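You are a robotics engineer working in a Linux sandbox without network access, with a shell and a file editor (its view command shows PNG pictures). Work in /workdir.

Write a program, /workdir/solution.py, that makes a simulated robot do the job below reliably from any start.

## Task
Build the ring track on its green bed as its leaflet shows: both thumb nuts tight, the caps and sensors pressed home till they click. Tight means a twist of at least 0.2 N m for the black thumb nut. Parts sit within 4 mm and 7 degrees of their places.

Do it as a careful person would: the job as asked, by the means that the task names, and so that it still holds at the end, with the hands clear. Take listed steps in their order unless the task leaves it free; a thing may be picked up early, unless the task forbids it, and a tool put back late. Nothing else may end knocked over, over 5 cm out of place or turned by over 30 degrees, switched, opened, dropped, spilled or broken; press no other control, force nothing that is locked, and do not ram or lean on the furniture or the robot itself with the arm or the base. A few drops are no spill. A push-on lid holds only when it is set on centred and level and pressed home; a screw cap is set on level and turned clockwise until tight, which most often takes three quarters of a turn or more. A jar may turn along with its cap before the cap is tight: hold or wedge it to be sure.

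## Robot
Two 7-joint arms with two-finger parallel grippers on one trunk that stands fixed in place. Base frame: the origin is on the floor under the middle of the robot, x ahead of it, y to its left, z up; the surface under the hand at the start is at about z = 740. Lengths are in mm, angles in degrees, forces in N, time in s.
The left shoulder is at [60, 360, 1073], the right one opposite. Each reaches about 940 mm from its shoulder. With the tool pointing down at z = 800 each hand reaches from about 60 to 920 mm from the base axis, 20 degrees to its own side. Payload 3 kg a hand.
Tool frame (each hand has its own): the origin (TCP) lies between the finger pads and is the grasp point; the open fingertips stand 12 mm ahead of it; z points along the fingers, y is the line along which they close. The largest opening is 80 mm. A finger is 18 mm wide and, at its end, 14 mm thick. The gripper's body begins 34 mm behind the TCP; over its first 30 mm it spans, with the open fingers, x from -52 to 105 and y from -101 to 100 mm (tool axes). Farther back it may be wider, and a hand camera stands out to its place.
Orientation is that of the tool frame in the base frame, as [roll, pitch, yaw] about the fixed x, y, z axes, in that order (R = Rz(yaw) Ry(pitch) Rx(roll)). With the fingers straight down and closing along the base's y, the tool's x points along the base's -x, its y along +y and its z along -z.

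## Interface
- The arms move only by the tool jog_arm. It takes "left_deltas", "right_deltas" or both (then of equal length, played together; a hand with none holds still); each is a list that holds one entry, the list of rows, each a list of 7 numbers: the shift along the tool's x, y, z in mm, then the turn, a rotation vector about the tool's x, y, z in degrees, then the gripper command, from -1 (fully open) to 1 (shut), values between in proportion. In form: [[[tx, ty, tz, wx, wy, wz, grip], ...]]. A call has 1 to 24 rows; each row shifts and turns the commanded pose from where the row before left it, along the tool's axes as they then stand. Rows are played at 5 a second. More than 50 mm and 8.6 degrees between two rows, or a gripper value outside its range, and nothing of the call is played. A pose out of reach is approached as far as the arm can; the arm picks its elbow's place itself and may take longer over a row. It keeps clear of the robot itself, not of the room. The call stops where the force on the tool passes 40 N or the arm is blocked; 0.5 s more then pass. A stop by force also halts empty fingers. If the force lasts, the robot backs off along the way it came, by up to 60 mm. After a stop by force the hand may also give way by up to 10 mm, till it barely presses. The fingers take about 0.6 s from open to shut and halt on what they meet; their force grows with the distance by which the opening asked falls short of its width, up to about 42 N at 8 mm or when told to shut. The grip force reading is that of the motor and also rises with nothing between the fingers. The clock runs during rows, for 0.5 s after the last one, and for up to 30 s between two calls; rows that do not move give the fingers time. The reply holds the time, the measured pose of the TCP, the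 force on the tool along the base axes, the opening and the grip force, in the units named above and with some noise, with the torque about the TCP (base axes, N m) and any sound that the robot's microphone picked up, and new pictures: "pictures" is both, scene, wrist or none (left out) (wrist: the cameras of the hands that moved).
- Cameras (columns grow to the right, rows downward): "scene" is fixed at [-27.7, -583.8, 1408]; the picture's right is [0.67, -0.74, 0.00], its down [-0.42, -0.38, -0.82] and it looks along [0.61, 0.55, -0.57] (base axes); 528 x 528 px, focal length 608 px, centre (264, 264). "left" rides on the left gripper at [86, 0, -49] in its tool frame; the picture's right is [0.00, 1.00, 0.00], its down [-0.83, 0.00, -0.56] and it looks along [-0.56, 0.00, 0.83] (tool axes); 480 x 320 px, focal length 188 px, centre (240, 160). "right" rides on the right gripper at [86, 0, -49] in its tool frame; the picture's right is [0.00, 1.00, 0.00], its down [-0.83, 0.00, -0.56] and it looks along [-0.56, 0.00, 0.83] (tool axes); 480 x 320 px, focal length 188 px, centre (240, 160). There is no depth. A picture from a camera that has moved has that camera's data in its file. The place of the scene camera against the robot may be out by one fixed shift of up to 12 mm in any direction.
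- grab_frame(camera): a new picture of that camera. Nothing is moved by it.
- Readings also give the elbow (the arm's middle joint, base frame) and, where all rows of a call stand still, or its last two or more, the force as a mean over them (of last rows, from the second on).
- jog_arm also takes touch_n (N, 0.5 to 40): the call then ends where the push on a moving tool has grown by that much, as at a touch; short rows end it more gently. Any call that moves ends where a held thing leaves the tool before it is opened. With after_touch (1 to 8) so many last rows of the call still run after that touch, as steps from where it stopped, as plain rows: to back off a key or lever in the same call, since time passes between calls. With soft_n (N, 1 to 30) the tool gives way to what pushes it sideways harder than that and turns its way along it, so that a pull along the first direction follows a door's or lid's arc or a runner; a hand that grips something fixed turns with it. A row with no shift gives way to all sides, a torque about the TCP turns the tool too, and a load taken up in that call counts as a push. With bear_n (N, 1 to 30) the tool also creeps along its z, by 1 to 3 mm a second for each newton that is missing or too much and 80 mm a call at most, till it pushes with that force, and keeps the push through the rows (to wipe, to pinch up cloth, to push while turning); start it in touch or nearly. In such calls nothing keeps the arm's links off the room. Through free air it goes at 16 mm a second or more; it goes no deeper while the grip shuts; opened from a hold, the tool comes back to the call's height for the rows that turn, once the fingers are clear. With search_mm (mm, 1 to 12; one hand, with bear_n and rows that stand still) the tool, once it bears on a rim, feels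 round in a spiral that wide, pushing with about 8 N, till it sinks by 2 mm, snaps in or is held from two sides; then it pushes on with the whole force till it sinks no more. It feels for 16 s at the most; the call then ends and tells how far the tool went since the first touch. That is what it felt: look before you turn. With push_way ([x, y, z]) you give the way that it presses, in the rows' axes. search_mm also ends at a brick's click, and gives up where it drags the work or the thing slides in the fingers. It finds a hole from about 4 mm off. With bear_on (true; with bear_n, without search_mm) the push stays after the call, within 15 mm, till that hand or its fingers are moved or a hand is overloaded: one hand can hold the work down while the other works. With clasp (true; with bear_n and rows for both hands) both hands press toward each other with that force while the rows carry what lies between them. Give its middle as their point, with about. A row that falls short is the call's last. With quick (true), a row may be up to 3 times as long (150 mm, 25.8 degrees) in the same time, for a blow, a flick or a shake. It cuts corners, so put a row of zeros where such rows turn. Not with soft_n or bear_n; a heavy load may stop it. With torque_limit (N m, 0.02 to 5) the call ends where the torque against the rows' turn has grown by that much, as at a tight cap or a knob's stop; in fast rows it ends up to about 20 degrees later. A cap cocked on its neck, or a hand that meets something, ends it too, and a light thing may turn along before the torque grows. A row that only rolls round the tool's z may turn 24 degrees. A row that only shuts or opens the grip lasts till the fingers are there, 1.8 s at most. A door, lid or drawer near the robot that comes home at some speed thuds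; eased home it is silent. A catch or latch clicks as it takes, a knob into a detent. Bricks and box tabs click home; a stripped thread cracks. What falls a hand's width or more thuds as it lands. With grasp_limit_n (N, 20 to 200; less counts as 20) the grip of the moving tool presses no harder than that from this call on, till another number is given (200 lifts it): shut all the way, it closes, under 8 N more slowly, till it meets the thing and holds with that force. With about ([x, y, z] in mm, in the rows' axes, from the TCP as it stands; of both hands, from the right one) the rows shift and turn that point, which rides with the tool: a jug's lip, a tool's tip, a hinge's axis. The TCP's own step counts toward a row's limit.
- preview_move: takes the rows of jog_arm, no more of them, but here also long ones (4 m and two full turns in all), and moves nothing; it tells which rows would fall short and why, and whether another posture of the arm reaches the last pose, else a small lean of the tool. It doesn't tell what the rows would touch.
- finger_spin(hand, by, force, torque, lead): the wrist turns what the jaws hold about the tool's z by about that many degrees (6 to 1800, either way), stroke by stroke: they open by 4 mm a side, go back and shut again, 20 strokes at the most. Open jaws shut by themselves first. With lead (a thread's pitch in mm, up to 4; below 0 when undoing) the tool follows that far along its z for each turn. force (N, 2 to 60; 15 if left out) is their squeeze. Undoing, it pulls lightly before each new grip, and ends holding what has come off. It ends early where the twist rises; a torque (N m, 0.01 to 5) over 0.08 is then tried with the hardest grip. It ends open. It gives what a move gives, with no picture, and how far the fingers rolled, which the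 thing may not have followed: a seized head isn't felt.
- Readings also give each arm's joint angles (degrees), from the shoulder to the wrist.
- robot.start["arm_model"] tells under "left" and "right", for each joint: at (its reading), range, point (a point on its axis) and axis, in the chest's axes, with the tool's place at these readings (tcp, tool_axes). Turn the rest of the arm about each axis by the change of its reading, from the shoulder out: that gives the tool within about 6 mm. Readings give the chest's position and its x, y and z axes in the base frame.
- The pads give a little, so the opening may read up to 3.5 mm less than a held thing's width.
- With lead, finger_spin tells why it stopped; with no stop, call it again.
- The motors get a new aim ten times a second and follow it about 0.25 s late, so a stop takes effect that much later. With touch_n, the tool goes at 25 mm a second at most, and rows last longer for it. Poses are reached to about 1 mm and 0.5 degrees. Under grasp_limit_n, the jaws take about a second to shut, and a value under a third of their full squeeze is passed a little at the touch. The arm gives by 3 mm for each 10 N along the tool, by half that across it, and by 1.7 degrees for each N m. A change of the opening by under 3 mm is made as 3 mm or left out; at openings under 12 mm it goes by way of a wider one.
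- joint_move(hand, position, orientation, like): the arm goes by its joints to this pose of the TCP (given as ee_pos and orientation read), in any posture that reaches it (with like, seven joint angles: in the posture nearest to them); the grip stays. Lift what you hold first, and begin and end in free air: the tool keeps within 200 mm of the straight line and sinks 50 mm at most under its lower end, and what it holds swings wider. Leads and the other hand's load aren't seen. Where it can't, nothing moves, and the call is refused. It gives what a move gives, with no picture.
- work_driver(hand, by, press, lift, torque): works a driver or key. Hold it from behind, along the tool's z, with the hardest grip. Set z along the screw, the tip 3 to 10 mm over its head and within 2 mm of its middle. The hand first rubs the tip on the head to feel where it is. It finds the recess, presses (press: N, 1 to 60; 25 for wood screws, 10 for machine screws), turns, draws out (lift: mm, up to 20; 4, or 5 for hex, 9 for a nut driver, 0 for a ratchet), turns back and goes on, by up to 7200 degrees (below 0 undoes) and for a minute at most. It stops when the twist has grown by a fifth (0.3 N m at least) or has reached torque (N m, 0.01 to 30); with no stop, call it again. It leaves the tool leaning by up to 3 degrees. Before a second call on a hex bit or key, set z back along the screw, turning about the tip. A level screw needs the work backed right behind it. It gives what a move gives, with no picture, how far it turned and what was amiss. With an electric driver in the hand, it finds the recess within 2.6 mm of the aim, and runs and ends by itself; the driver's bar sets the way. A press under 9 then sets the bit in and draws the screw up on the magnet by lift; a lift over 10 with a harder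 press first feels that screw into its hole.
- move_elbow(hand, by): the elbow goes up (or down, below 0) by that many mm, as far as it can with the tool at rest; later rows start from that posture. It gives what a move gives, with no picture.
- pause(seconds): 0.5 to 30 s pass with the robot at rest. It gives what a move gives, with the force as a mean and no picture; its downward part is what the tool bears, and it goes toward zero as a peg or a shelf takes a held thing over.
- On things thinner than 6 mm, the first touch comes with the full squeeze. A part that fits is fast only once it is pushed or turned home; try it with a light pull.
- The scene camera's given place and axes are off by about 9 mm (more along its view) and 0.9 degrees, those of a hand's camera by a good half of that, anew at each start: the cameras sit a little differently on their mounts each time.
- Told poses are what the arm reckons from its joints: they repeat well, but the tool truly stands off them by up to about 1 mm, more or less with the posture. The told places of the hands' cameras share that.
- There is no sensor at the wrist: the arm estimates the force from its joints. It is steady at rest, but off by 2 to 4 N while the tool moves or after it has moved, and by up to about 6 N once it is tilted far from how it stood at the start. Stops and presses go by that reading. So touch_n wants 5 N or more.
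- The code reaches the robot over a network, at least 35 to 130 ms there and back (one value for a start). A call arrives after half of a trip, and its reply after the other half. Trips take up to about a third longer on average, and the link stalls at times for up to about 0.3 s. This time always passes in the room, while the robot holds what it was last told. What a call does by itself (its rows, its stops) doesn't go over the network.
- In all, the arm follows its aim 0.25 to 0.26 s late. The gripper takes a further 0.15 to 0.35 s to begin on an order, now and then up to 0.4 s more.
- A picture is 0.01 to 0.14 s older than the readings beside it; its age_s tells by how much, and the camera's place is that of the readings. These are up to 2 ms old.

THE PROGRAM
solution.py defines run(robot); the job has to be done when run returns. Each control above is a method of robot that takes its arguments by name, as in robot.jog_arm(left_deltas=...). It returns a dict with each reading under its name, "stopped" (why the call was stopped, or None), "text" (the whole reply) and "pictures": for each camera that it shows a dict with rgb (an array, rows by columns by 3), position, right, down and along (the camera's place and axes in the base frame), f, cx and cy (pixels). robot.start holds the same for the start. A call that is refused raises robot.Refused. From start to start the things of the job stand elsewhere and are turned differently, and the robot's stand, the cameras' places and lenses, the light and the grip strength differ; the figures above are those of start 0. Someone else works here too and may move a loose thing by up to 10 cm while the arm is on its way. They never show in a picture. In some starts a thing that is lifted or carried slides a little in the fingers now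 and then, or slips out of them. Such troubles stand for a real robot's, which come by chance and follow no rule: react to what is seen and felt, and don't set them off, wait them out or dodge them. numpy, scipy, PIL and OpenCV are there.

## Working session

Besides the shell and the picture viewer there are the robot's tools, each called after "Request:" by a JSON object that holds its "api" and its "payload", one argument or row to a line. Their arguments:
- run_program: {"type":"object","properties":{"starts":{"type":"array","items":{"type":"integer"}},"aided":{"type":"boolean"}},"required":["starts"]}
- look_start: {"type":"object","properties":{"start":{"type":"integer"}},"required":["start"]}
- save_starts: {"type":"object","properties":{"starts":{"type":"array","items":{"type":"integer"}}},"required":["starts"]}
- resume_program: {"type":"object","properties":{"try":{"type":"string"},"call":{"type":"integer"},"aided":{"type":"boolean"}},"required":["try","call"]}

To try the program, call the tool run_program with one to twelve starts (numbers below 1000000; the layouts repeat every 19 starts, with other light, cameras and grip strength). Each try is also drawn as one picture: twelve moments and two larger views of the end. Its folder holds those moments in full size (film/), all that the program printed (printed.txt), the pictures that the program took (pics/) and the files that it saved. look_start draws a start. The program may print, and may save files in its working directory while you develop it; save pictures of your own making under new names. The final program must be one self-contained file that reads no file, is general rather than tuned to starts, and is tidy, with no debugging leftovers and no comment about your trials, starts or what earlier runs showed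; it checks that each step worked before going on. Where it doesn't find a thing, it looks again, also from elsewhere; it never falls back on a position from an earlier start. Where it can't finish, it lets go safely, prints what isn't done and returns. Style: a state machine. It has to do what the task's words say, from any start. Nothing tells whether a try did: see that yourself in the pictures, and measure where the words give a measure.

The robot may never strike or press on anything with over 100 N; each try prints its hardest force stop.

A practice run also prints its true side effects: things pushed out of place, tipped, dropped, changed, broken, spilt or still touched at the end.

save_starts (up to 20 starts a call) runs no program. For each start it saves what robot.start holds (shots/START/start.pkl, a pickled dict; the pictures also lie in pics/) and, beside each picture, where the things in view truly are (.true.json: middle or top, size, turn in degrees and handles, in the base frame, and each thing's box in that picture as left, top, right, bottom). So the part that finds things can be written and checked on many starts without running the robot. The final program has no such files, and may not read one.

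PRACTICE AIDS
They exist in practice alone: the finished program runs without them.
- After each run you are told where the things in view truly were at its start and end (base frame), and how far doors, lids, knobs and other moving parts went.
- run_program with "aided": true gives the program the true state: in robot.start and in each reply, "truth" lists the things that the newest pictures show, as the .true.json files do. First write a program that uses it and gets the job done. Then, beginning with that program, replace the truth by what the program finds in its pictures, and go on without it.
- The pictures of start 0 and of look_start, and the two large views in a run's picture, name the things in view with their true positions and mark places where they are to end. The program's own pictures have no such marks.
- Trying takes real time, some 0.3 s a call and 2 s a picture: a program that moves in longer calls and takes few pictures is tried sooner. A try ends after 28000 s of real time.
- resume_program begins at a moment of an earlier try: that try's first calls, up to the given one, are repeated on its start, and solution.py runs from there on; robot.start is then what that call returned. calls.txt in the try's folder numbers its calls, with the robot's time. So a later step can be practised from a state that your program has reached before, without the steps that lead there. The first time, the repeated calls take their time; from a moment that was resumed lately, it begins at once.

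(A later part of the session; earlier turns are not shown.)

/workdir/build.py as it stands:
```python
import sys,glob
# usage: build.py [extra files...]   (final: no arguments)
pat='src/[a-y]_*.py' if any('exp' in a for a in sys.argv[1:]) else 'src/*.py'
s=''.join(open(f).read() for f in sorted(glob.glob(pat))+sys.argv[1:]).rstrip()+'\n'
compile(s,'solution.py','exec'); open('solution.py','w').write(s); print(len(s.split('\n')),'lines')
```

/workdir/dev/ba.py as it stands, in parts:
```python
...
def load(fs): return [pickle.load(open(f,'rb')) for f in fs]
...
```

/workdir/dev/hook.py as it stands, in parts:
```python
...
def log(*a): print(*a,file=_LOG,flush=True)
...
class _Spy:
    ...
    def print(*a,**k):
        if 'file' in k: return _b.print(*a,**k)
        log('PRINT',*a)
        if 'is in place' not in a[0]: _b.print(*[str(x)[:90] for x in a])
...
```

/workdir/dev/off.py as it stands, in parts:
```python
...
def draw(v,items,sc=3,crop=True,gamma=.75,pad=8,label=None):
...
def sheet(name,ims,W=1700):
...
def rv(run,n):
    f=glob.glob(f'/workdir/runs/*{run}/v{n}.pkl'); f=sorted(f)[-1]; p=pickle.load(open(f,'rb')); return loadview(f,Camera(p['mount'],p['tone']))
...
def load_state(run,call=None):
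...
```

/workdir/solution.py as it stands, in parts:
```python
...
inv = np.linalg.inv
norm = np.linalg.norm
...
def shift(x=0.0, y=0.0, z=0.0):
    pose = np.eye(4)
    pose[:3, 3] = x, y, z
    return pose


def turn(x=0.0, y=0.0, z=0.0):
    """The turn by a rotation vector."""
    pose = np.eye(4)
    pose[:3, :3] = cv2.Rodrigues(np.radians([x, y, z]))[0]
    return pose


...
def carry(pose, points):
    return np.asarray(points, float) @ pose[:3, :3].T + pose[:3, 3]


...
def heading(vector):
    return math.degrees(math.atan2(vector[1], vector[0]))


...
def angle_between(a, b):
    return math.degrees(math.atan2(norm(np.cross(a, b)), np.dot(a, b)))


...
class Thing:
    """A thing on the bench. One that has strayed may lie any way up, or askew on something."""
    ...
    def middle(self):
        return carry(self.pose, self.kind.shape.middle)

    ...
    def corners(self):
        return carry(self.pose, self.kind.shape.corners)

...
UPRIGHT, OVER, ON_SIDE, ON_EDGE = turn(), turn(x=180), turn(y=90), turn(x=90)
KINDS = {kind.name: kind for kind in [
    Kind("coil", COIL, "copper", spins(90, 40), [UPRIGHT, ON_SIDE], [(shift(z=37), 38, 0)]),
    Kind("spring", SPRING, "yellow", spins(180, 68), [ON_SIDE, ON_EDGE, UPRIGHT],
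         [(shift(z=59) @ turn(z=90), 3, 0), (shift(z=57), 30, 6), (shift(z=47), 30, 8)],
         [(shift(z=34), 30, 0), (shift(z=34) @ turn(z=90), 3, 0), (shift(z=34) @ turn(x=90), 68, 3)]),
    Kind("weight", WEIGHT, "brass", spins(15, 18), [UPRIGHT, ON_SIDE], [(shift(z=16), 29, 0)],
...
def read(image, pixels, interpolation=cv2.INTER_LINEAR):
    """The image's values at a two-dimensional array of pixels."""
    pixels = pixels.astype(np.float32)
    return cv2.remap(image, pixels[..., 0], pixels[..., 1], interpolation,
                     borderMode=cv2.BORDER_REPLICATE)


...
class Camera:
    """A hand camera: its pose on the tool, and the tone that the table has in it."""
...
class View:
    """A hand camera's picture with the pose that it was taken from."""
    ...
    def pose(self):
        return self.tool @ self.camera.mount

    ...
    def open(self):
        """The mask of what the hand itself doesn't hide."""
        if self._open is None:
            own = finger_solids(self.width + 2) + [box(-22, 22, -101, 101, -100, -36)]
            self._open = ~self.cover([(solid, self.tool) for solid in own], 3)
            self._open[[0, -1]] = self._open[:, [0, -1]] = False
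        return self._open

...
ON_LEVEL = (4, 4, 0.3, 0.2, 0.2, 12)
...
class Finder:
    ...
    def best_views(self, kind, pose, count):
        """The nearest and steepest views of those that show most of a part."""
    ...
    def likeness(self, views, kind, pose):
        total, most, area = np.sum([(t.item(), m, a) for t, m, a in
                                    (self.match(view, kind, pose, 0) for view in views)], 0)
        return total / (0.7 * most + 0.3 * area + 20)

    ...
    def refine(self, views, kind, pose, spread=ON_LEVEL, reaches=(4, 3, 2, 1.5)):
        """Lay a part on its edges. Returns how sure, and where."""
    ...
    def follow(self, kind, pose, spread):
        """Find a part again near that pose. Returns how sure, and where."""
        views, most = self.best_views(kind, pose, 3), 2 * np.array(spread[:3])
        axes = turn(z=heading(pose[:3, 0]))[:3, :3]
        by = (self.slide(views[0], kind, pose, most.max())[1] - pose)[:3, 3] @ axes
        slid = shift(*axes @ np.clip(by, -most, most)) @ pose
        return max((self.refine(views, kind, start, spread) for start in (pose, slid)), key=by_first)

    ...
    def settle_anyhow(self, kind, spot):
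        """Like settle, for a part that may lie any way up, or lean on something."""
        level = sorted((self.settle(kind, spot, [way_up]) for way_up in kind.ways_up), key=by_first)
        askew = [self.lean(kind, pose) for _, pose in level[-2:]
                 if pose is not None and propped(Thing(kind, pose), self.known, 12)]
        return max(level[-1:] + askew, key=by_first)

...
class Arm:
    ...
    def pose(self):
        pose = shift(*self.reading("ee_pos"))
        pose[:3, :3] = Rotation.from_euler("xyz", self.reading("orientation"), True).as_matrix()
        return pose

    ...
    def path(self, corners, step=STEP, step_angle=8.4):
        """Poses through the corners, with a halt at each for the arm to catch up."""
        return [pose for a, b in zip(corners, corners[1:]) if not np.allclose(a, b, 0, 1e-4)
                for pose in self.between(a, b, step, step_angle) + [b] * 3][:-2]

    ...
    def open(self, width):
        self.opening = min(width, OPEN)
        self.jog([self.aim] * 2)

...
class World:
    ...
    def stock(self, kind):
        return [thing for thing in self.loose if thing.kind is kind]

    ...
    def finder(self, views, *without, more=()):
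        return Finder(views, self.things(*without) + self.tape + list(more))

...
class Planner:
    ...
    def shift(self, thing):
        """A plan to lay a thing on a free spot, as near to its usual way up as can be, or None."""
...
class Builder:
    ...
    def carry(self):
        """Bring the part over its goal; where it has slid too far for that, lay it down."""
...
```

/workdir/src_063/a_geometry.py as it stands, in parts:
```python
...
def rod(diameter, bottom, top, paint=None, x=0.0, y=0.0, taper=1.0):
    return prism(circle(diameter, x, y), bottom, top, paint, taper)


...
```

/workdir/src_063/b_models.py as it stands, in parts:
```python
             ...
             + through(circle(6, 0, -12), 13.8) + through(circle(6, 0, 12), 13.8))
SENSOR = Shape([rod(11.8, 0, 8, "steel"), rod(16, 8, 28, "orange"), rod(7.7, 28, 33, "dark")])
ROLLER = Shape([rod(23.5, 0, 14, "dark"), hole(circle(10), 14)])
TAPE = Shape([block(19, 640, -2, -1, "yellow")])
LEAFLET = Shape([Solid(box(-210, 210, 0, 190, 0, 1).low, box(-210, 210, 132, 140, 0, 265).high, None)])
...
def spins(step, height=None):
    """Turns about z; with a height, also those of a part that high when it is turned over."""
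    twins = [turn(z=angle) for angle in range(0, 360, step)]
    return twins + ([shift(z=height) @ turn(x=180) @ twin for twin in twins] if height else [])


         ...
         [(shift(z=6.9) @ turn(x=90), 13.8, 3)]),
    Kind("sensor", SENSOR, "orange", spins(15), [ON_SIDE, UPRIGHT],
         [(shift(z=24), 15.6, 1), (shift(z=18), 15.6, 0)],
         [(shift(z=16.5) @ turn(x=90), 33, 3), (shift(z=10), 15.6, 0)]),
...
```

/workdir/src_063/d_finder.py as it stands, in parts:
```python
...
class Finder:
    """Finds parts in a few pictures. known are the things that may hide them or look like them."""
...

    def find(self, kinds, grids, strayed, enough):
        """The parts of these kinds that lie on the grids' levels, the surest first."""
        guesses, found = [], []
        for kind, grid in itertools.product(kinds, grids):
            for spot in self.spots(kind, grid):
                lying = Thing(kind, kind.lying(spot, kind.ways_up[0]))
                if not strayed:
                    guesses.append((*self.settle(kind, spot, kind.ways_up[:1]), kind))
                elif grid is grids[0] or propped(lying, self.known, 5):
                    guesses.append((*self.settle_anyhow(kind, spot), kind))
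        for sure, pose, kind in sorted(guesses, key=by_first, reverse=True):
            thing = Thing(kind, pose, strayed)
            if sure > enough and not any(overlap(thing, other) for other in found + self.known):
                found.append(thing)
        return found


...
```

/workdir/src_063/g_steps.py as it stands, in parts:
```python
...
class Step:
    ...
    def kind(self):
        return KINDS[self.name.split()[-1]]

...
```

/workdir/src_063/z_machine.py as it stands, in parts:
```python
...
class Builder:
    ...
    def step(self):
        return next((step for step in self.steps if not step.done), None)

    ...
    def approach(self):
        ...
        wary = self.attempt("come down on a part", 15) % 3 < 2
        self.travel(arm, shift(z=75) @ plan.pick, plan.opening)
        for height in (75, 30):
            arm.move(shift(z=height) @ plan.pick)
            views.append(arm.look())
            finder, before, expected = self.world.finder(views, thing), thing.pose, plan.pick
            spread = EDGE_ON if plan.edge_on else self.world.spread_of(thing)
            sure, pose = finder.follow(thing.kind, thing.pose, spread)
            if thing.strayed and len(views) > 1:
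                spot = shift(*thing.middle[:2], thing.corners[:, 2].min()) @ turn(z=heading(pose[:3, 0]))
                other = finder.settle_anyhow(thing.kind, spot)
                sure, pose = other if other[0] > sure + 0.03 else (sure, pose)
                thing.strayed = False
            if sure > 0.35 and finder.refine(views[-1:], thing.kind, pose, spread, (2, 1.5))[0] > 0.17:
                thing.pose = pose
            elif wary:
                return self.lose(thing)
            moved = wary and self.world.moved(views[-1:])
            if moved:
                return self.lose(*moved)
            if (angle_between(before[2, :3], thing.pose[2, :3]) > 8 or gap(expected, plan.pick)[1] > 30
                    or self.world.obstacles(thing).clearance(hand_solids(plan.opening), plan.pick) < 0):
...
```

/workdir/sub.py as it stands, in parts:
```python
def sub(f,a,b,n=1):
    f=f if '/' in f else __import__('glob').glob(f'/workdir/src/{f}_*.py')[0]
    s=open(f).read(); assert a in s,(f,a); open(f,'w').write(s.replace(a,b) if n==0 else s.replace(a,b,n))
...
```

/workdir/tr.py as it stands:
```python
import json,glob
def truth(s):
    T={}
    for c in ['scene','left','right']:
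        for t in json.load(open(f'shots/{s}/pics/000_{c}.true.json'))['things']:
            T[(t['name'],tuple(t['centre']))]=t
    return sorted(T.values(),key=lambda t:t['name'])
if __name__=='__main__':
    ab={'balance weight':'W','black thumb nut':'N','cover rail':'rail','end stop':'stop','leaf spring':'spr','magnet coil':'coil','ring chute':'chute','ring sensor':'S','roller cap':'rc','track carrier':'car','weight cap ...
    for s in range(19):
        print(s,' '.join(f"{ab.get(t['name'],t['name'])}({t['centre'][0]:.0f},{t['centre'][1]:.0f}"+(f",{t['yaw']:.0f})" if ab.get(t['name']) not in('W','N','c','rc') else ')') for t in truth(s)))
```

View /tmp/m224d.png

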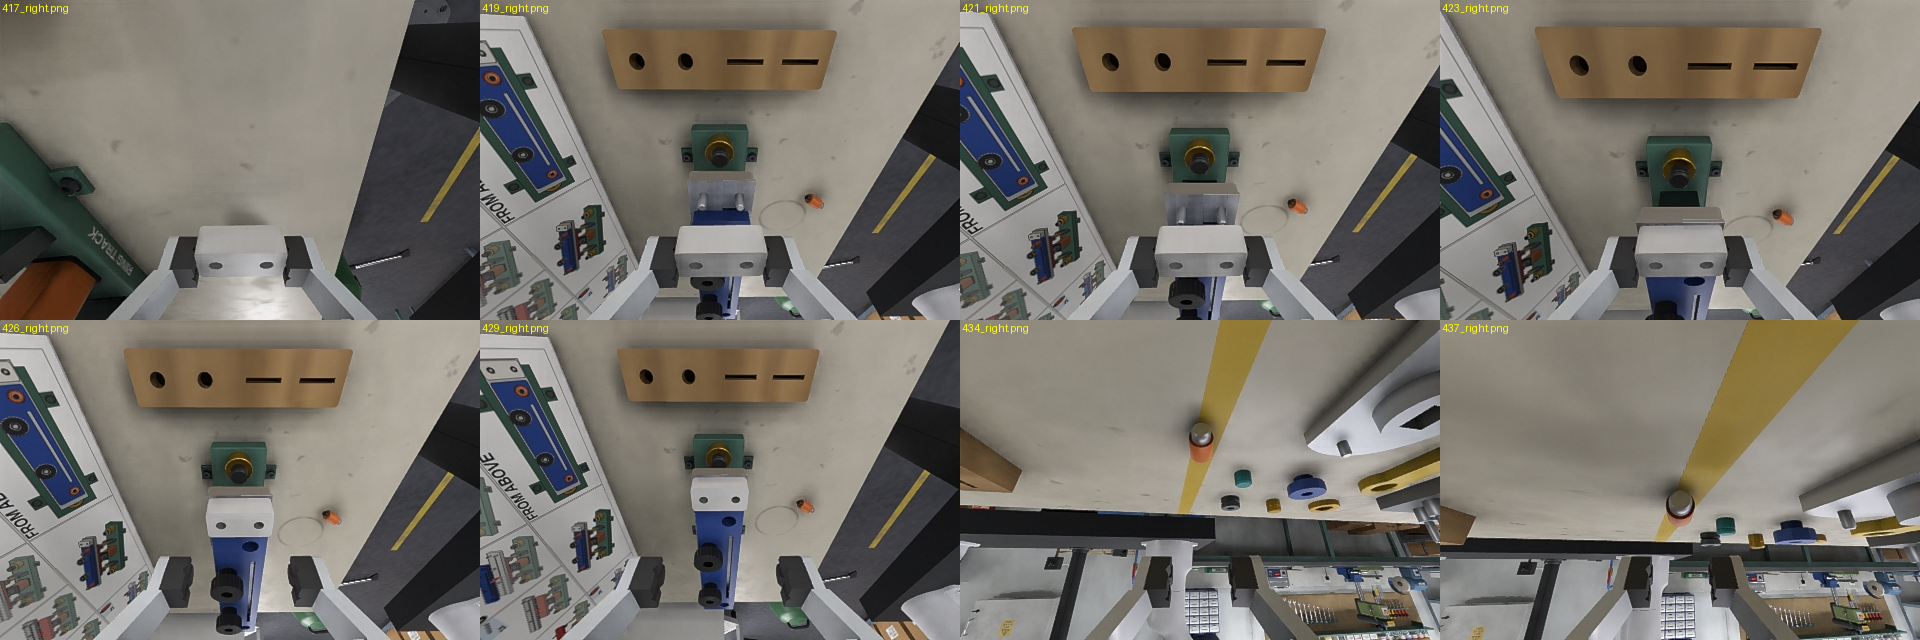

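```bash
cd /workdir && cat src/i_planner.py; cat dev/t_ends.py; ./bd until=coil
```

```text
# ----------------------------------------------------------------------------------------------
# Deciding what to move next
# ----------------------------------------------------------------------------------------------

# A part that is let go tipped by this much sinks onto its face; a plate is never left on its edge.
TIPS = [UPRIGHT, turn(y=15), turn(y=-15), turn(x=15), turn(x=-15)]
EASY = 8


class Planner:
    def __init__(self, world, arms, steps):
        self.world, self.arms, self.steps = world, arms, steps
        self.vetted = set()

    def obstacles_at(self, step, *without):
        """What will be in the way by the time of a step."""
        earlier = [other for other in self.steps[:self.steps.index(step)] if not other.done]
        used = [thing for other in earlier if other.kind is not step.kind
                for thing in self.world.stock(other.kind)]
        built = [Thing(other.kind, self.world.bed @ other.place) for other in earlier]
        return self.world.obstacles(*without, *used, more=built)

    def steps_for(self, thing):
        return [step for step in self.steps if step.kind is thing.kind and not step.done]

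    def parts_for(self, step):
        """The parts that may serve for a step: one that has come to lie on the work goes first."""
        stock = self.world.stock(step.kind)
        work = [thing for thing in self.world.fast if thing.kind.pinches or thing.kind.name == "bed"]
        return [thing for thing in stock if propped(thing, work, 2)] or stock

    def place(self, step):
        """A plan to bring a part straight to the step's place, or None."""
        pickers = (Picker(thing, self.arms, self.world.obstacles(thing)) for thing in self.parts_for(step))
        return cheapest_plan(picker.plan(step.goals, exact=True) for picker in pickers)

    def goals_on(self, thing, spot, way_up, outlook=True):
        """The ways to lay a thing down there. With outlook, each costs what its next move will."""
        kind, poses, costs = thing.kind, [], []
        tips = [tip for tip in TIPS if not kind.plate or abs((tip @ way_up)[2, 0]) > 0.2]
        for rest in self.world.rests(thing, spot, way_up):
            cost = self.cost_from(thing, rest, way_up) if outlook else 0
            for tip, twin in itertools.product(tips, kind.twins):
                poses.append(kind.lying(rest, tip @ way_up) @ twin)
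                costs.append(cost + 10 * (tip is not UPRIGHT))
        return Goals(poses, UP, 48, np.array(costs))

    def cost_from(self, thing, rest, way_up):
        kind, step = thing.kind, self.steps_for(thing)[0]
        laid = Thing(kind, self.world.bed @ kind.lying(rest, way_up))
        if laid.face_down:
            return 0 if thing.face_down else math.inf
        picker = Picker(laid, self.arms, self.obstacles_at(step, thing))
        plan = picker.plan(step.goals, exact=True)
        nearer = list(itertools.takewhile(lambda other: other is not way_up, kind.ways_up))
        if all(kind.tilt_between(other, thing.pose) > 10 for other in nearer):
            for other in nearer:
                plan = plan or picker.plan(self.goals_on(thing, rest, other, outlook=False))
        return plan.cost / 2 if plan else math.inf

    def shift(self, thing):
        """A plan to lay a thing on a free spot, as near to its usual way up as can be, or None."""
        for rough in (False, True):
            picker = Picker(thing, self.arms, self.world.obstacles(thing), rough)
            if not picker.first():
                continue
            for way_up, spot in itertools.product(thing.kind.ways_up, self.world.free_spots(thing)):
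                plan = (picker.plan(self.goals_on(thing, spot, way_up, outlook=False))
                        and picker.plan(self.goals_on(thing, spot, way_up)))
                if plan:
                    return plan
        return None

    def lay_down(self, plan):
        """The plan for a part in the hand, changed so that it goes to a free spot; or None."""
        thing, obstacles = plan.thing, self.world.obstacles(plan.thing)
        plans = (replace(plan, cost=0).aimed(self.goals_on(thing, spot, way_up, outlook=False), obstacles)
                 for way_up, spot in itertools.product(thing.kind.ways_up, self.world.free_spots(thing)))
        return next(filter(None, plans), None)

    def hand_over(self, plan):
        """Where the hands meet to pass a face-down part between them, and the other hand's plan."""
        taker = next(arm for arm in self.arms if arm is not plan.arm)
        x, _, z = carry(self.world.bed, (0, -110, 250))
        meeting = min((shift(x, 0, z) @ turn(x=-90 * taker.outward) @ spin for spin in spins(180)),
                      key=lambda pose: (pose @ plan.grip)[0, 0])
        held_at = plan.grip[0, 3]
        beside = -math.copysign(max(45 - abs(held_at), 0), held_at)
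        grip = min((shift(beside, 0, 11) @ DOWN @ spin for spin in spins(180)),
                   key=lambda grip: (meeting @ grip)[0, 0])
        return meeting, replace(plan, arm=taker, grip=grip)

    def free(self, thing, waiting=()):
        """A plan to shift a thing, or a neighbour that keeps the hand from it, or to drag it; or None."""
        plan = self.shift(thing)
        if plan or len(waiting) > 1:
            return plan
        bare = self.world.obstacles(*(set(self.world.loose) - set(waiting)))
        wish = Picker(thing, self.arms, bare).first() or Picker(thing, self.arms, bare, rough=True).first()
        return (wish and self.clear(wish.pick, wish.opening, (*waiting, thing))
                or self.drag(thing, EASY) or self.drag(thing, MOST_COST))

    def drag(self, thing, ease):
        """A plan to draw a thing along the table till it is that easy to take, or None."""
        kind, bed, obstacles = thing.kind, self.world.bed, self.world.obstacles(thing)
        perched = thing.corners[:, 2].min() > self.world.table + 5
        if perched or Picker(thing, self.arms, obstacles).first(ease):
            return None
        room = min(obstacles.clearance(kind.shape.bodies, thing.pose), 4) - 1
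        first = heading((thing.pose if kind.long else bed)[:3, 0])
        for distance, yaw in itertools.product((40, 70, 100, 150), range(0, 360, 180 if kind.long else 45)):
            ahead = turn(z=first + yaw)[:3, 0]
            way = [shift(*by * ahead) for by in range(0, distance + 1, 10)]
            drawn = Thing(kind, way[-1] @ thing.pose)
            clear = all(obstacles.clearance(kind.shape.bodies, by @ thing.pose) > room for by in way)
            if clear and self.world.on_bench(drawn) and Picker(drawn, self.arms, obstacles).first(ease):
                plan = self.touch(thing, self.arms, way)
                if plan:
                    return plan
        return None

    def touch(self, thing, arms, way):
        """A plan to rest the fingertips on a thing and go through these shifts with it, or None."""
        obstacles, goal = self.world.obstacles(thing), inv(self.world.bed) @ way[-1] @ thing.pose
        plans = (replace(plan, arm=arm, goal=goal)
                 for plan in touches_of(thing, unit(way[-1][:3, 3])) for arm in arms)
        best = cheapest([(plan.cost + plan.arm.strain(plan.pick) + plan.arm.strain(plan.place()), plan)
                         for plan in plans],
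                        lambda plan: max(obstacles.crowding(by @ plan.pick, plan.opening)
                                         for by in way[::3] + way[-1:]), MOST_COST)

    def clear(self, tool, opening, waiting):
        """A plan to take a loose thing out of the way of a hand with that pose, or None."""
        near = [(Obstacles([thing], -math.inf).crowding(tool, opening), thing)
                for thing in self.world.loose if thing not in waiting]
        near.sort(key=by_first, reverse=True)
        self.world.kept = self.world.kept[-3:] + [Thing(fixture("hand", Shape(hand_solids(opening))), tool)]
        return next(filter(None, (self.free(thing, waiting) for cost, thing in near if cost > 1)), None)

    def will_be_walled_in(self, thing):
        if np.greater(np.abs(carry(inv(self.world.bed), thing.middle)[:2]), (230, 180)).any():
            return False
        now = Picker(thing, self.arms, self.world.obstacles(*self.world.loose))
        later = Picker(thing, self.arms, self.obstacles_at(self.steps_for(thing)[-1], *self.world.loose))
        return not later.first(EASY) and (now.first(EASY) or not later.first(EASY + 6))

    def make_room(self, step):
        """A plan to move a part that would be hard to take by the time it is needed, or None."""
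        for thing in self.world.loose:
            if thing.kind is not step.kind and thing not in self.vetted:
                plan = self.will_be_walled_in(thing) and self.free(thing)
                if plan:
                    return plan
                self.vetted.add(thing)
        return None

    def prepare(self, step):
        """A plan that brings the step nearer when its part can't go straight to its place."""
        stock, bare = self.parts_for(step), self.world.obstacles(*self.world.loose)
        for thing in stock:
            wish = Picker(thing, self.arms, bare).plan(step.goals, exact=True)
            plan = wish and (self.clear(wish.place(), wish.opening, [thing])
                             or self.clear(wish.pick, wish.opening, [thing])) or self.free(thing)
            if plan:
                return plan
        handy = Thing(step.kind, self.world.bed @ step.kind.lying(shift(y=-130), step.kind.ways_up[0]))
        wish = Picker(handy, self.arms, bare).plan(step.goals, exact=True)
        return wish and self.clear(wish.place(), wish.opening, stock)


exec(open('/workdir/dev/t_search.py').read())
k=KINDS['spring']; FL=shift(z=68)@turn(x=180)
def cases(runs):
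  for run in runs:
    rec=pickle.load(open(f'runs/{run}/rec.pkl','rb')); R={int(n):T for n,kk,T in rec if kk=='spring'}
    st='';ns=[];c=0
    for l in open(f'runs/{run}/log.txt'):
        if l.startswith('STATE'):
            if st=='approach' and len(ns)==2 and ns[1] in R and abs(R[ns[1]][2,2])<.8:
                c+=1
                if c<5 or c%5==0: yield run,[rv(run,n) for n in ns],R[ns[1]]
            st=l.split()[1]; ns=[]
        elif l.startswith('   view'): ns.append(int(l.split()[1]))
2451 lines
```

Request:
{"api": "run_program", "payload": {
  "starts": [224],
  "aided": true
}}

```text
start 224: the program ran to its end; ended at 138 s after 74 calls; force stops 0; side effects: none; picture: runs/064_start224/film.png
truly, at the start (base frame, mm): leaf spring middle [574.0, -186.0, 780.0], turned -90.0 degrees; leaf spring middle [622.0, -190.0, 780.0], turned -90.0 degrees; magnet coil middle [562.0, 8.0, 760.0], turned -167.0 degrees; balance weight middle [681.0, -290.0, 749.0], turned 84.0 degrees; balance weight middle [580.0, -257.0, 749.0], turned 117.0 degrees; track carrier middle [667.0, 156.0, 768.0], turned -164.0 degrees; ring chute middle [644.0, 233.0, 750.0], turned 0.0 degrees; cover rail middle [636.0, 300.0, 744.0], turned 4.0 degrees; end stop middle [502.0, -52.0, 747.0], turned 82.0 degrees; weight cap middle [518.0, -200.0, 746.0], turned -165.0 degrees; weight cap middle [534.0, -367.0, 746.0], turned 170.0 degrees; black thumb nut middle [559.0, -71.0, 749.0], turned -114.0 degrees; black thumb nut middle [740.0, -116.0, 749.0], turned 132.0 degrees; ring sensor middle [628.0, -368.0, 748.0], turned 10.0 degrees; ring sensor middle [503.0, -2.0, 748.0], turned 146.0 degrees; roller cap middle [579.0, -417.0, 746.0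], turned -90.0 degrees
truly, at the end (base frame, mm): leaf spring middle [574.0, -186.0, 780.0], turned -90.0 degrees; leaf spring middle [622.0, -190.0, 780.0], turned -90.0 degrees; magnet coil middle [644.0, -10.0, 780.0], turned -90.0 degrees; balance weight middle [681.0, -290.0, 749.0], turned 84.0 degrees; balance weight middle [580.0, -257.0, 749.0], turned 117.0 degrees; track carrier middle [667.0, 156.0, 768.0], turned -164.0 degrees; ring chute middle [644.0, 233.0, 750.0], turned 0.0 degrees; cover rail middle [636.0, 300.0, 744.0], turned 4.0 degrees; end stop middle [502.0, -52.0, 747.0], turned 82.0 degrees; weight cap middle [518.0, -200.0, 746.0], turned -165.0 degrees; weight cap middle [534.0, -367.0, 746.0], turned 170.0 degrees; black thumb nut middle [559.0, -71.0, 749.0], turned -114.0 degrees; black thumb nut middle [740.0, -116.0, 749.0], turned 132.0 degrees; ring sensor middle [628.0, -368.0, 748.0], turned 10.0 degrees; ring sensor middle [503.0, -2.0, 748.0], turned 146.0 degrees; ring track leaflet middle [906.0, -10.0, 873.0], turned -90.0 degrees
```

```bash
cd /workdir && cp final_063.py solution.py; ls runs | tail -3; grep -v "^   #" runs/064_start224/log.txt | grep -v "   view" | cut -c1-600 | head -40; ls runs/064_start224
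```

```text
063_start239
063_start242
064_start224
STATE find_bed coil call 0
STATE calibrate coil call 4
STATE survey coil call 28
follow spring 0.62 [-1.6  0.2 -0.2  0.3 -1.2 -0.6]
follow spring 0.62 [-0.3 -0.4  0.  -0.3  2.7 -1. ]
follow spring -0.25 [-1.1  0.1  0.  -0.   1.1 -0. ]
follow spring -0.16 [-0.7 -0.3  0.1  0.   2.8 -0.2]
follow spring 0.74 [-1.2  0.  -0.2  0.1 -1.7 -0.7]
follow spring 0.68 [ 2.  -0.2  0.   0.1 -1.3  1.2]
found spring[176. -70.  40.] spring[180. -22.  40.] rail[-309.   -7.    4.] chute[-243.    1.   10.] carrier[-166.   23.   27.] coil[-19. -83.  20.] stop[  42. -142.    7.] sensor[358. -17.   8.] weight[247. -65.   9.] cap[ 357. -111.    6.] nut[ 61. -85.   9.] cap[ 190. -126.    6.] nut[106.  96.   9.] weight[280.  36.   9.] sensor[  -9. -140.    8.] missing [] clutter 5s
STATE choose coil call 49
plan coil [-19. -83.  20.] final right cost 0.6 leans 0 0 [ 0.  0. 37.]  1s
STATE approach coil call 51
follow coil 0.79 [ 0.5 -0.9 -0.1 -0.  -0.  -0.1]
follow coil 0.81 [-0.1 -0.  -0.2 -0.   0.   0. ]
STATE grasp coil call 56
STATE lift coil call 58
STATE carry coil call 59
inhand 0.77 [-0.6 -0.   0.7 -0.1  0.1  0.1] true [-1.  1. 18.] tilt 0 err [ 0. -1.  0.]
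STATE insert coil call 61
inhand 0.73 [ 0.3 -0.  -0.1 -0.   0.1 -0. ] true [-2. -1. 17.] tilt 0 err [1. 1. 0.]
inhand 0.74 [-0.2 -0.1  0.1  0.1 -0.  -0. ] true [-1.  0. 17.] tilt 0 err [ 1. -0.  1.]
base bed 0.80 [ 0.1 -0.1 -0.  -0.  -0.  -0. ]
seat [643.8 -10.4 797.7] shift [-0.1 -0.1 -0. ]
inhand 0.65 [ 0.3  0.1 -0.4 -0.1 -0.4 -0. ] true [-1.  1. 17.] tilt 0 err [ 0. -0.  0.]
STATE check coil call 70
refine coil 0.78 [ 0.1  0.5 -0.2 -0.1  0.2  0.1]
PRINT The coil is in place.
calls.txt
film
film.png
joints.txt
log.txt
pics
printed.txt
rec.pkl
solution.py
state49.pkl
v1.pkl
v10.pkl
v11.pkl
v12.pkl
v13.pkl
v14.pkl
v15.pkl
v16.pkl
v17.pkl
v18.pkl
v19.pkl
v2.pkl
v20.pkl
v21.pkl
v22.pkl
v23.pkl
v24.pkl
v25.pkl
v26.pkl
v27.pkl
v28.pkl
v29.pkl
v3.pkl
v30.pkl
v4.pkl
v5.pkl
v6.pkl
v7.pkl
v8.pkl
v9.pkl
```

```bash
cd /workdir && cmp solution.py final_063.py && cat > dev/t_flip.py <<'E'
exec(open('/workdir/dev/off.py').read())
k=KINDS['sensor']; FL=shift(z=36)@turn(x=180)
def cases(runs):
  for run in runs:
    try: rec=pickle.load(open(f'runs/{run}/rec.pkl','rb'))
    except Exception: continue
    R={int(n):T for n,kk,T in rec if kk=='sensor'}
    st='';ns=[];call=0
    for l in open(f'runs/{run}/log.txt'):
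        if l.startswith('STATE'):
            if st=='approach' and len(ns)==2 and ns[1] in R and os.path.exists(f'runs/{run}/v{ns[1]}.pkl'): yield run,call,[rv(run,n) for n in ns],R[ns[1]]
            st=l.split()[1]; ns=[]; call=int(l.split()[-1])
        elif l.startswith('   view'): ns.append(int(l.split()[1]))
def picview(run,name,like,w):
    """view of a final-build picture, with the mount of a logged view of the same start"""
    from PIL import Image
    j=json.load(open(f'runs/{run}/pics/{name}.json')); p=pickle.load(open(like,'rb'))
    def P(d):
        T=np.eye(4); T[:3,:3]=np.array([d['right'],d['down'],d['along']]).T; T[:3,3]=d['position']; return T
    T=np.eye(4); T[:3,:3]=p['tR']; T[:3,3]=p['tp']
    j['rgb']=np.array(Image.open(f'runs/{run}/pics/{name}.png').convert('RGB'))
    v=View(j,Camera(p['mount'],p['tone']),P(j)@np.linalg.inv(P(p))@T,w); v.name=name; return v
E
cat > /tmp/a.py <<'E'
exec(open('/workdir/dev/t_flip.py').read())
w,arms,steps,pl=load_state('064_start224')
for t in w.stock(k): print(t.middle,t.pose[:3,2])
t=w.stock(k)[0]
V=[rv('064_start224',n) for n in range(13,23)]
f=w.finder(V,t); B=f.best_views(k,t.pose,3)
a=f.refine(B,k,t.pose); b=f.refine(B,k,t.pose@FL); print('survey',a[0],b[0])
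ims=[draw(v,[(k.shape,p)],8,pad=14) for v in B for p in (a[1],b[1])]
C=[picview('063_start224',n,'runs/064_start224/v25.pkl',36) for n in('434_right','437_right')]
f=w.finder(C,t)
for p in (t.pose,t.pose@FL):
    s,q=f.follow(k,p,ON_LEVEL); print('close',s,f.likeness(C,k,q),q[:3,2]); ims+=[draw(v,[(k.shape,q)],6) for v in C]
s,q=f.settle_anyhow(k,shift(*t.middle[:2],w.table)); print('anyhow',s,q[:3,2])
sheet('flip',ims)
E
python /tmp/a.py
cat > /tmp/b.py <<'E'
exec(open('/workdir/dev/t_flip.py').read())
runs=[r for r in sorted(os.listdir('runs')) if r[:3].isdigit() and 35<=int(r[:3])<63]
t0=time.time()
for run,call,V,T in cases(runs):
    try: w=load_state(run,call)[0]
    except Exception: continue
    w.loose=[t for t in w.loose if not(t.kind is k and norm(t.middle-carry(T,k.shape.middle))<25)]
    f=w.finder(V); a=f.follow(k,T,ON_LEVEL); b=f.follow(k,T@FL,ON_LEVEL)
    print(run[:3],run[9:],V[0].name,f'up {T[2,2]:.1f} {a[0]:.2f} {b[0]:.2f}',end=' | ')
    if time.time()-t0>150: break
E
python /tmp/b.py
```

```text
[ 627.96 -367.93  748.94] [-0.99 -0.15  0.  ]
[503.63  -1.56 748.92] [ 0.78 -0.62 -0.  ]
survey 0.7164860476661052 0.6984152530533803
close 0.6391628059965727 0.5212658589004754 [-0.99 -0.17 -0.  ]
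close 0.5652374993787959 0.40668832147874795 [ 0.99  0.14 -0.  ]
anyhow 0.6741880154812452 [-0.98 -0.2  -0.  ]
035 157 v23 up -0.0 0.77 0.54 | 035 157 v141 up 0.0 0.60 0.27 | 035 157 v148 up 0.0 0.67 0.46 | 035 157 v155 up 0.0 0.55 0.29 | 035 158 v136 up 0.0 0.52 0.24 | 035 158 v143 up -0.0 0.79 0.57 | 035 158 v150 up 0.0 0.56 0.26 | 035 158 v157 up 0.0 0.53 0.23 | 035 159 v140 up 0.0 0.64 0.44 | 035 159 v147 up -0.0 0.55 0.26 | 035 159 v154 up 0.0 0.58 0.36 | 035 159 v156 up 0.0 0.68 0.53 | 035 159 v163 up -0.0 0.61 0.39 | 035 159 v170 up -0.0 0.71 0.51 | 035 160 v141 up 0.0 0.54 0.26 | 035 160 v148 up 0.0 0.69 0.46 | 035 160 v155 up 0.0 0.60 0.29 | 035 161 v28 up -0.0 0.79 0.51 | 035 161 v180 up 0.0 0.61 0.32 | 035 161 v187 up 0.0 0.67 0.35 | 035 162 v134 up 0.0 0.57 0.27 | 035 162 v141 up -0.0 0.65 0.43 | 035 163 v142 up -0.0 0.75 0.60 | 035 163 v149 up -0.0 0.80 0.59 | 035 163 v156 up 0.0 0.60 0.28 | 035 164 v136 up -0.0 0.55 0.28 | 035 164 v143 up -0.0 0.51 0.25 | 035 165 v136 up -0.0 0.52 0.24 | 035 165 v143 up -0.0 0.76 0.54 | 035 165 v150 up 0.0 0.57 0.24 | 035 166 v23 up 0.0 0.04 -0.08 | 035 166 v35 up -0.0 0.72 0.45 | 038 161 v29 up 0.0 0.73 0.46 | 038 161 v147 up 0.0 0.64 0.32 | 038 161 v154 up 0.0 0.51 0.27 | 038 166 v23 up -0.0 0.69 0.45 | 038 166 v35 up -0.0 0.73 0.46 | 038 166 v174 up 0.0 0.59 0.27 | 038 166 v181 up -0.0 0.49 0.22 | 038 167 v134 up 0.0 0.70 0.53 | 038 167 v141 up -0.0 0.66 0.41 | 038 167 v148 up 0.0 0.58 0.30 | 038 168 v23 up 0.0 0.65 0.45 | 038 168 v163 up -0.0 0.64 0.28 | 038 168 v170 up 0.0 0.58 0.30 | 038 169 v138 up -0.0 0.69 0.51 | 038 169 v145 up -0.0 0.73 0.51 | 038 169 v159 up 0.0 0.59 0.30 | 038 170 v129 up 0.0 0.58 0.31 | 038 170 v136 up -0.0 0.39 0.24 | 038 170 v143 up 0.0 0.57 0.33 | 038 171 v23 up -0.0 0.74 0.65 | 038 172 v40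 up 0.0 0.65 0.45 | 038 172 v45 up 0.0 0.79 0.64 | 038 172 v158 up 0.0 0.53 0.24 | 038 172 v164 up -0.0 0.70 0.52 | 038 172 v195 up -0.0 0.61 0.43 | 038 172 v202 up -0.0 0.52 0.24 | 042 173 v177 up 0.0 0.60 0.43 | 042 173 v184 up -0.0 0.72 0.52 | 042 175 v35 up -0.0 0.75 0.49 | 042 176 v23 up -0.0 0.79 0.53 | 042 178 v177 up -0.0 0.62 0.41 | 042 178 v184 up 0.0 0.54 0.26 | 042 178 v191 up -0.1 0.78 0.58 | 042 178 v198 up -0.0 0.58 0.40 | 042 178 v205 up -0.0 0.70 0.49 | 046 179 v140 up 0.0 0.57 0.26 | 046 179 v147 up 0.0 0.66 0.46 | 046 179 v154 up 0.0 0.59 0.28 | 046 180 v30 up 0.0 0.75 0.51 | 046 180 v150 up 0.0 0.58 0.31 | 046 180 v157 up -0.0 0.52 0.21 | 046 181 v141 up 0.0 0.62 0.33 | 046 181 v148 up 0.0 0.59 0.30 | 046 182 v152 up 0.0 0.44 0.26 | 046 182 v159 up 0.0 0.71 0.48 | 046 182 v166 up 0.0 0.55 0.26 | 046 183 v138 up 0.0 0.56 0.27 | 046 183 v145 up 0.0 0.59 0.27 | 046 184 v136 up 0.0 0.67 0.34 | 046 184 v143 up -0.0 0.78 0.55 | 046 184 v150 up 0.0 0.51 0.26 | 046 185 v23 up 0.0 0.72 0.47 | 046 185 v30 up -0.0 0.73 0.43 | 046 185 v164 up 0.0 0.56 0.25 | 046 185 v171 up 0.0 0.54 0.24 | 046 186 v140 up 0.0 0.69 0.64 | 046 186 v147 up 0.0 0.56 0.26 | 046 186 v154 up -0.0 0.57 0.41 | 046 186 v161 up -0.0 0.70 0.49 | 046 187 v23 up -0.0 0.69 0.47 | 046 187 v136 up 0.0 0.65 0.34 | 046 187 v143 up 0.0 0.66 0.37 | 046 188 v130 up -0.0 0.71 0.50 | 046 188 v137 up -0.0 -0.03 -0.14 | 046 188 v142 up 0.0 0.63 0.31 | 046 189 v137 up 0.0 0.59 0.28 | 046 189 v144 up -0.0 0.40 0.27 | 046 189 v151 up 0.0 0.59 0.27 | 046 189 v158 up 0.0 0.60 0.28 | 046 189 v172 up 0.4 0.78 0.62 | 046 189 v179 up 0.0 0.57 0.26 | 046 190 v23 up 0.0 0.61 0.58 | 046 190 v155 up -0.0 0.59 0.45 | 046 190 v161 up 0.0 0.59 0.41 | 046 190 v168 up 0.0 0.58 0.29 | 046 190 v175 up 0.0 0.58 0.38 | 046 190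 v182 up -0.0 0.68 0.48 | 047 182 v139 up -0.0 0.40 0.23 | 047 182 v150 up 1.0 0.70 0.58 | 047 182 v157 up 0.0 0.72 0.50 | 047 182 v164 up 0.0 0.53 0.23 | 047 188 v140 up -0.0 0.64 0.46 | 047 188 v148 up -0.0 0.66 0.47 | 047 188 v159 up 1.0 0.51 0.34 | 048 191 v30 up -0.0 0.67 0.45 | 048 191 v146 up -0.0 0.77 0.54 | 048 191 v153 up -0.0 0.72 0.51 | 048 191 v160 up 0.0 0.52 0.22 | 048 192 v129 up 0.0 0.63 0.46 | 048 192 v136 up -0.0 0.79 0.52 | 048 193 v141 up 0.0 0.67 0.42 | 048 193 v143 up 0.0 0.72 0.61 | 048 193 v150 up -0.0 0.53 0.26 | 048 193 v157 up -0.0 0.69 0.48 | 048 193 v164 up -0.0 0.65 0.29 | 048 194 v28 up -0.0 0.77 0.53 | 048 194 v169 up 0.0 0.65 0.32 | 048 194 v176 up -0.0 0.79 0.52 | 048 195 v23 up -0.0 0.79 0.54 | 048 195 v143 up 0.0 0.64 0.30 | 048 195 v150 up 0.0 0.65 0.42 | 048 195 v157 up -0.0 0.62 0.32 | 048 196 v144 up -0.0 0.63 0.44 | 048 196 v151 up -0.0 0.67 0.47 | 048 196 v169 up -0.0 0.67 0.45 | 048 196 v187 up -0.0 0.62 0.44 | 048 196 v199 up 0.0 0.72 0.54 | 048 196 v220 up 0.0 0.47 0.23 | 048 197 v152 up -0.0 0.60 0.42 | 048 197 v158 up -0.0 0.72 0.44 | 048 197 v160 up 0.0 0.74 0.47 | 048 197 v167 up -0.0 0.51 0.27 | 048 197 v174 up 0.0 0.56 0.36 | 048 197 v181 up -0.0 0.72 0.52 | 048 201 v136 up -0.0 0.11 0.07 | 048 201 v141 up 0.0 0.65 0.34 | 048 201 v148 up -0.0 0.72 0.53 | 048 201 v155 up 0.0 0.61 0.33 | 054 210 v30 up -0.0 0.73 0.49 | 054 210 v42 up 0.0 0.73 0.51 | 054 210 v155 up 0.0 0.62 0.32 | 054 210 v162 up -0.0 0.80 0.55 | 054 211 v137 up -0.0 0.60 0.46 | 054 211 v144 up -0.0 0.69 0.45 | 055 210 v30 up -0.0 0.74 0.51 | 055 210 v35 up -0.0 0.51 0.43 | 055 211 v138 up -0.0 0.61 0.46 | 055 211 v145 up -0.0 0.67 0.44 | 056 204 v33 up 0.0 0.81 0.54 | 056 204 v57 up -0.0 0.76 0.49 | 056 210 v30 up -0.0 0.73 0.50 | 056 210 v35 up 0.0 0.74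 0.50 | 056 210 v40 up -0.0 0.68 0.58 | 056 210 v164 up 0.0 0.62 0.30 | 057 204 v23 up -0.0 0.79 0.53 | 057 204 v37 up 0.0 0.77 0.50 | 057 204 v176 up 0.0 0.66 0.33 | 057 204 v183 up 0.0 0.59 0.29 | 057 210 v30 up -0.0 0.83 0.55 | 057 210 v144 up 0.0 0.71 0.38 | 057 210 v151 up -0.0 0.77 0.57 | 062 204 v30 up -0.0 0.71 0.49 | 062 204 v37 up -0.0 0.76 0.51 | 062 204 v164 up 0.0 0.60 0.32 | 062 204 v171 up 0.0 0.65 0.39 | 062 204 v178 up -0.0 0.60 0.33 | 062 212 v141 up 0.0 0.58 0.39 | 062 212 v148 up -0.0 0.78 0.54 | 062 212 v155 up -0.0 0.58 0.28 | 062 220 v159 up 0.0 0.46 0.30 | 062 220 v165 up 0.0 0.64 0.29 | 062 220 v172 up -0.0 0.77 0.55 | 062 220 v179 up 0.0 0.60 0.30 | 062 223 v23 up -0.0 0.70 0.47 | 062 223 v37 up 0.0 0.70 0.48 | 062 223 v169 up 0.0 0.52 0.22 | 062 223 v176 up 0.0 0.61 0.38 | 062 223 v183 up 0.0 0.57 0.28 | 
```

View /workdir/v/flip.png

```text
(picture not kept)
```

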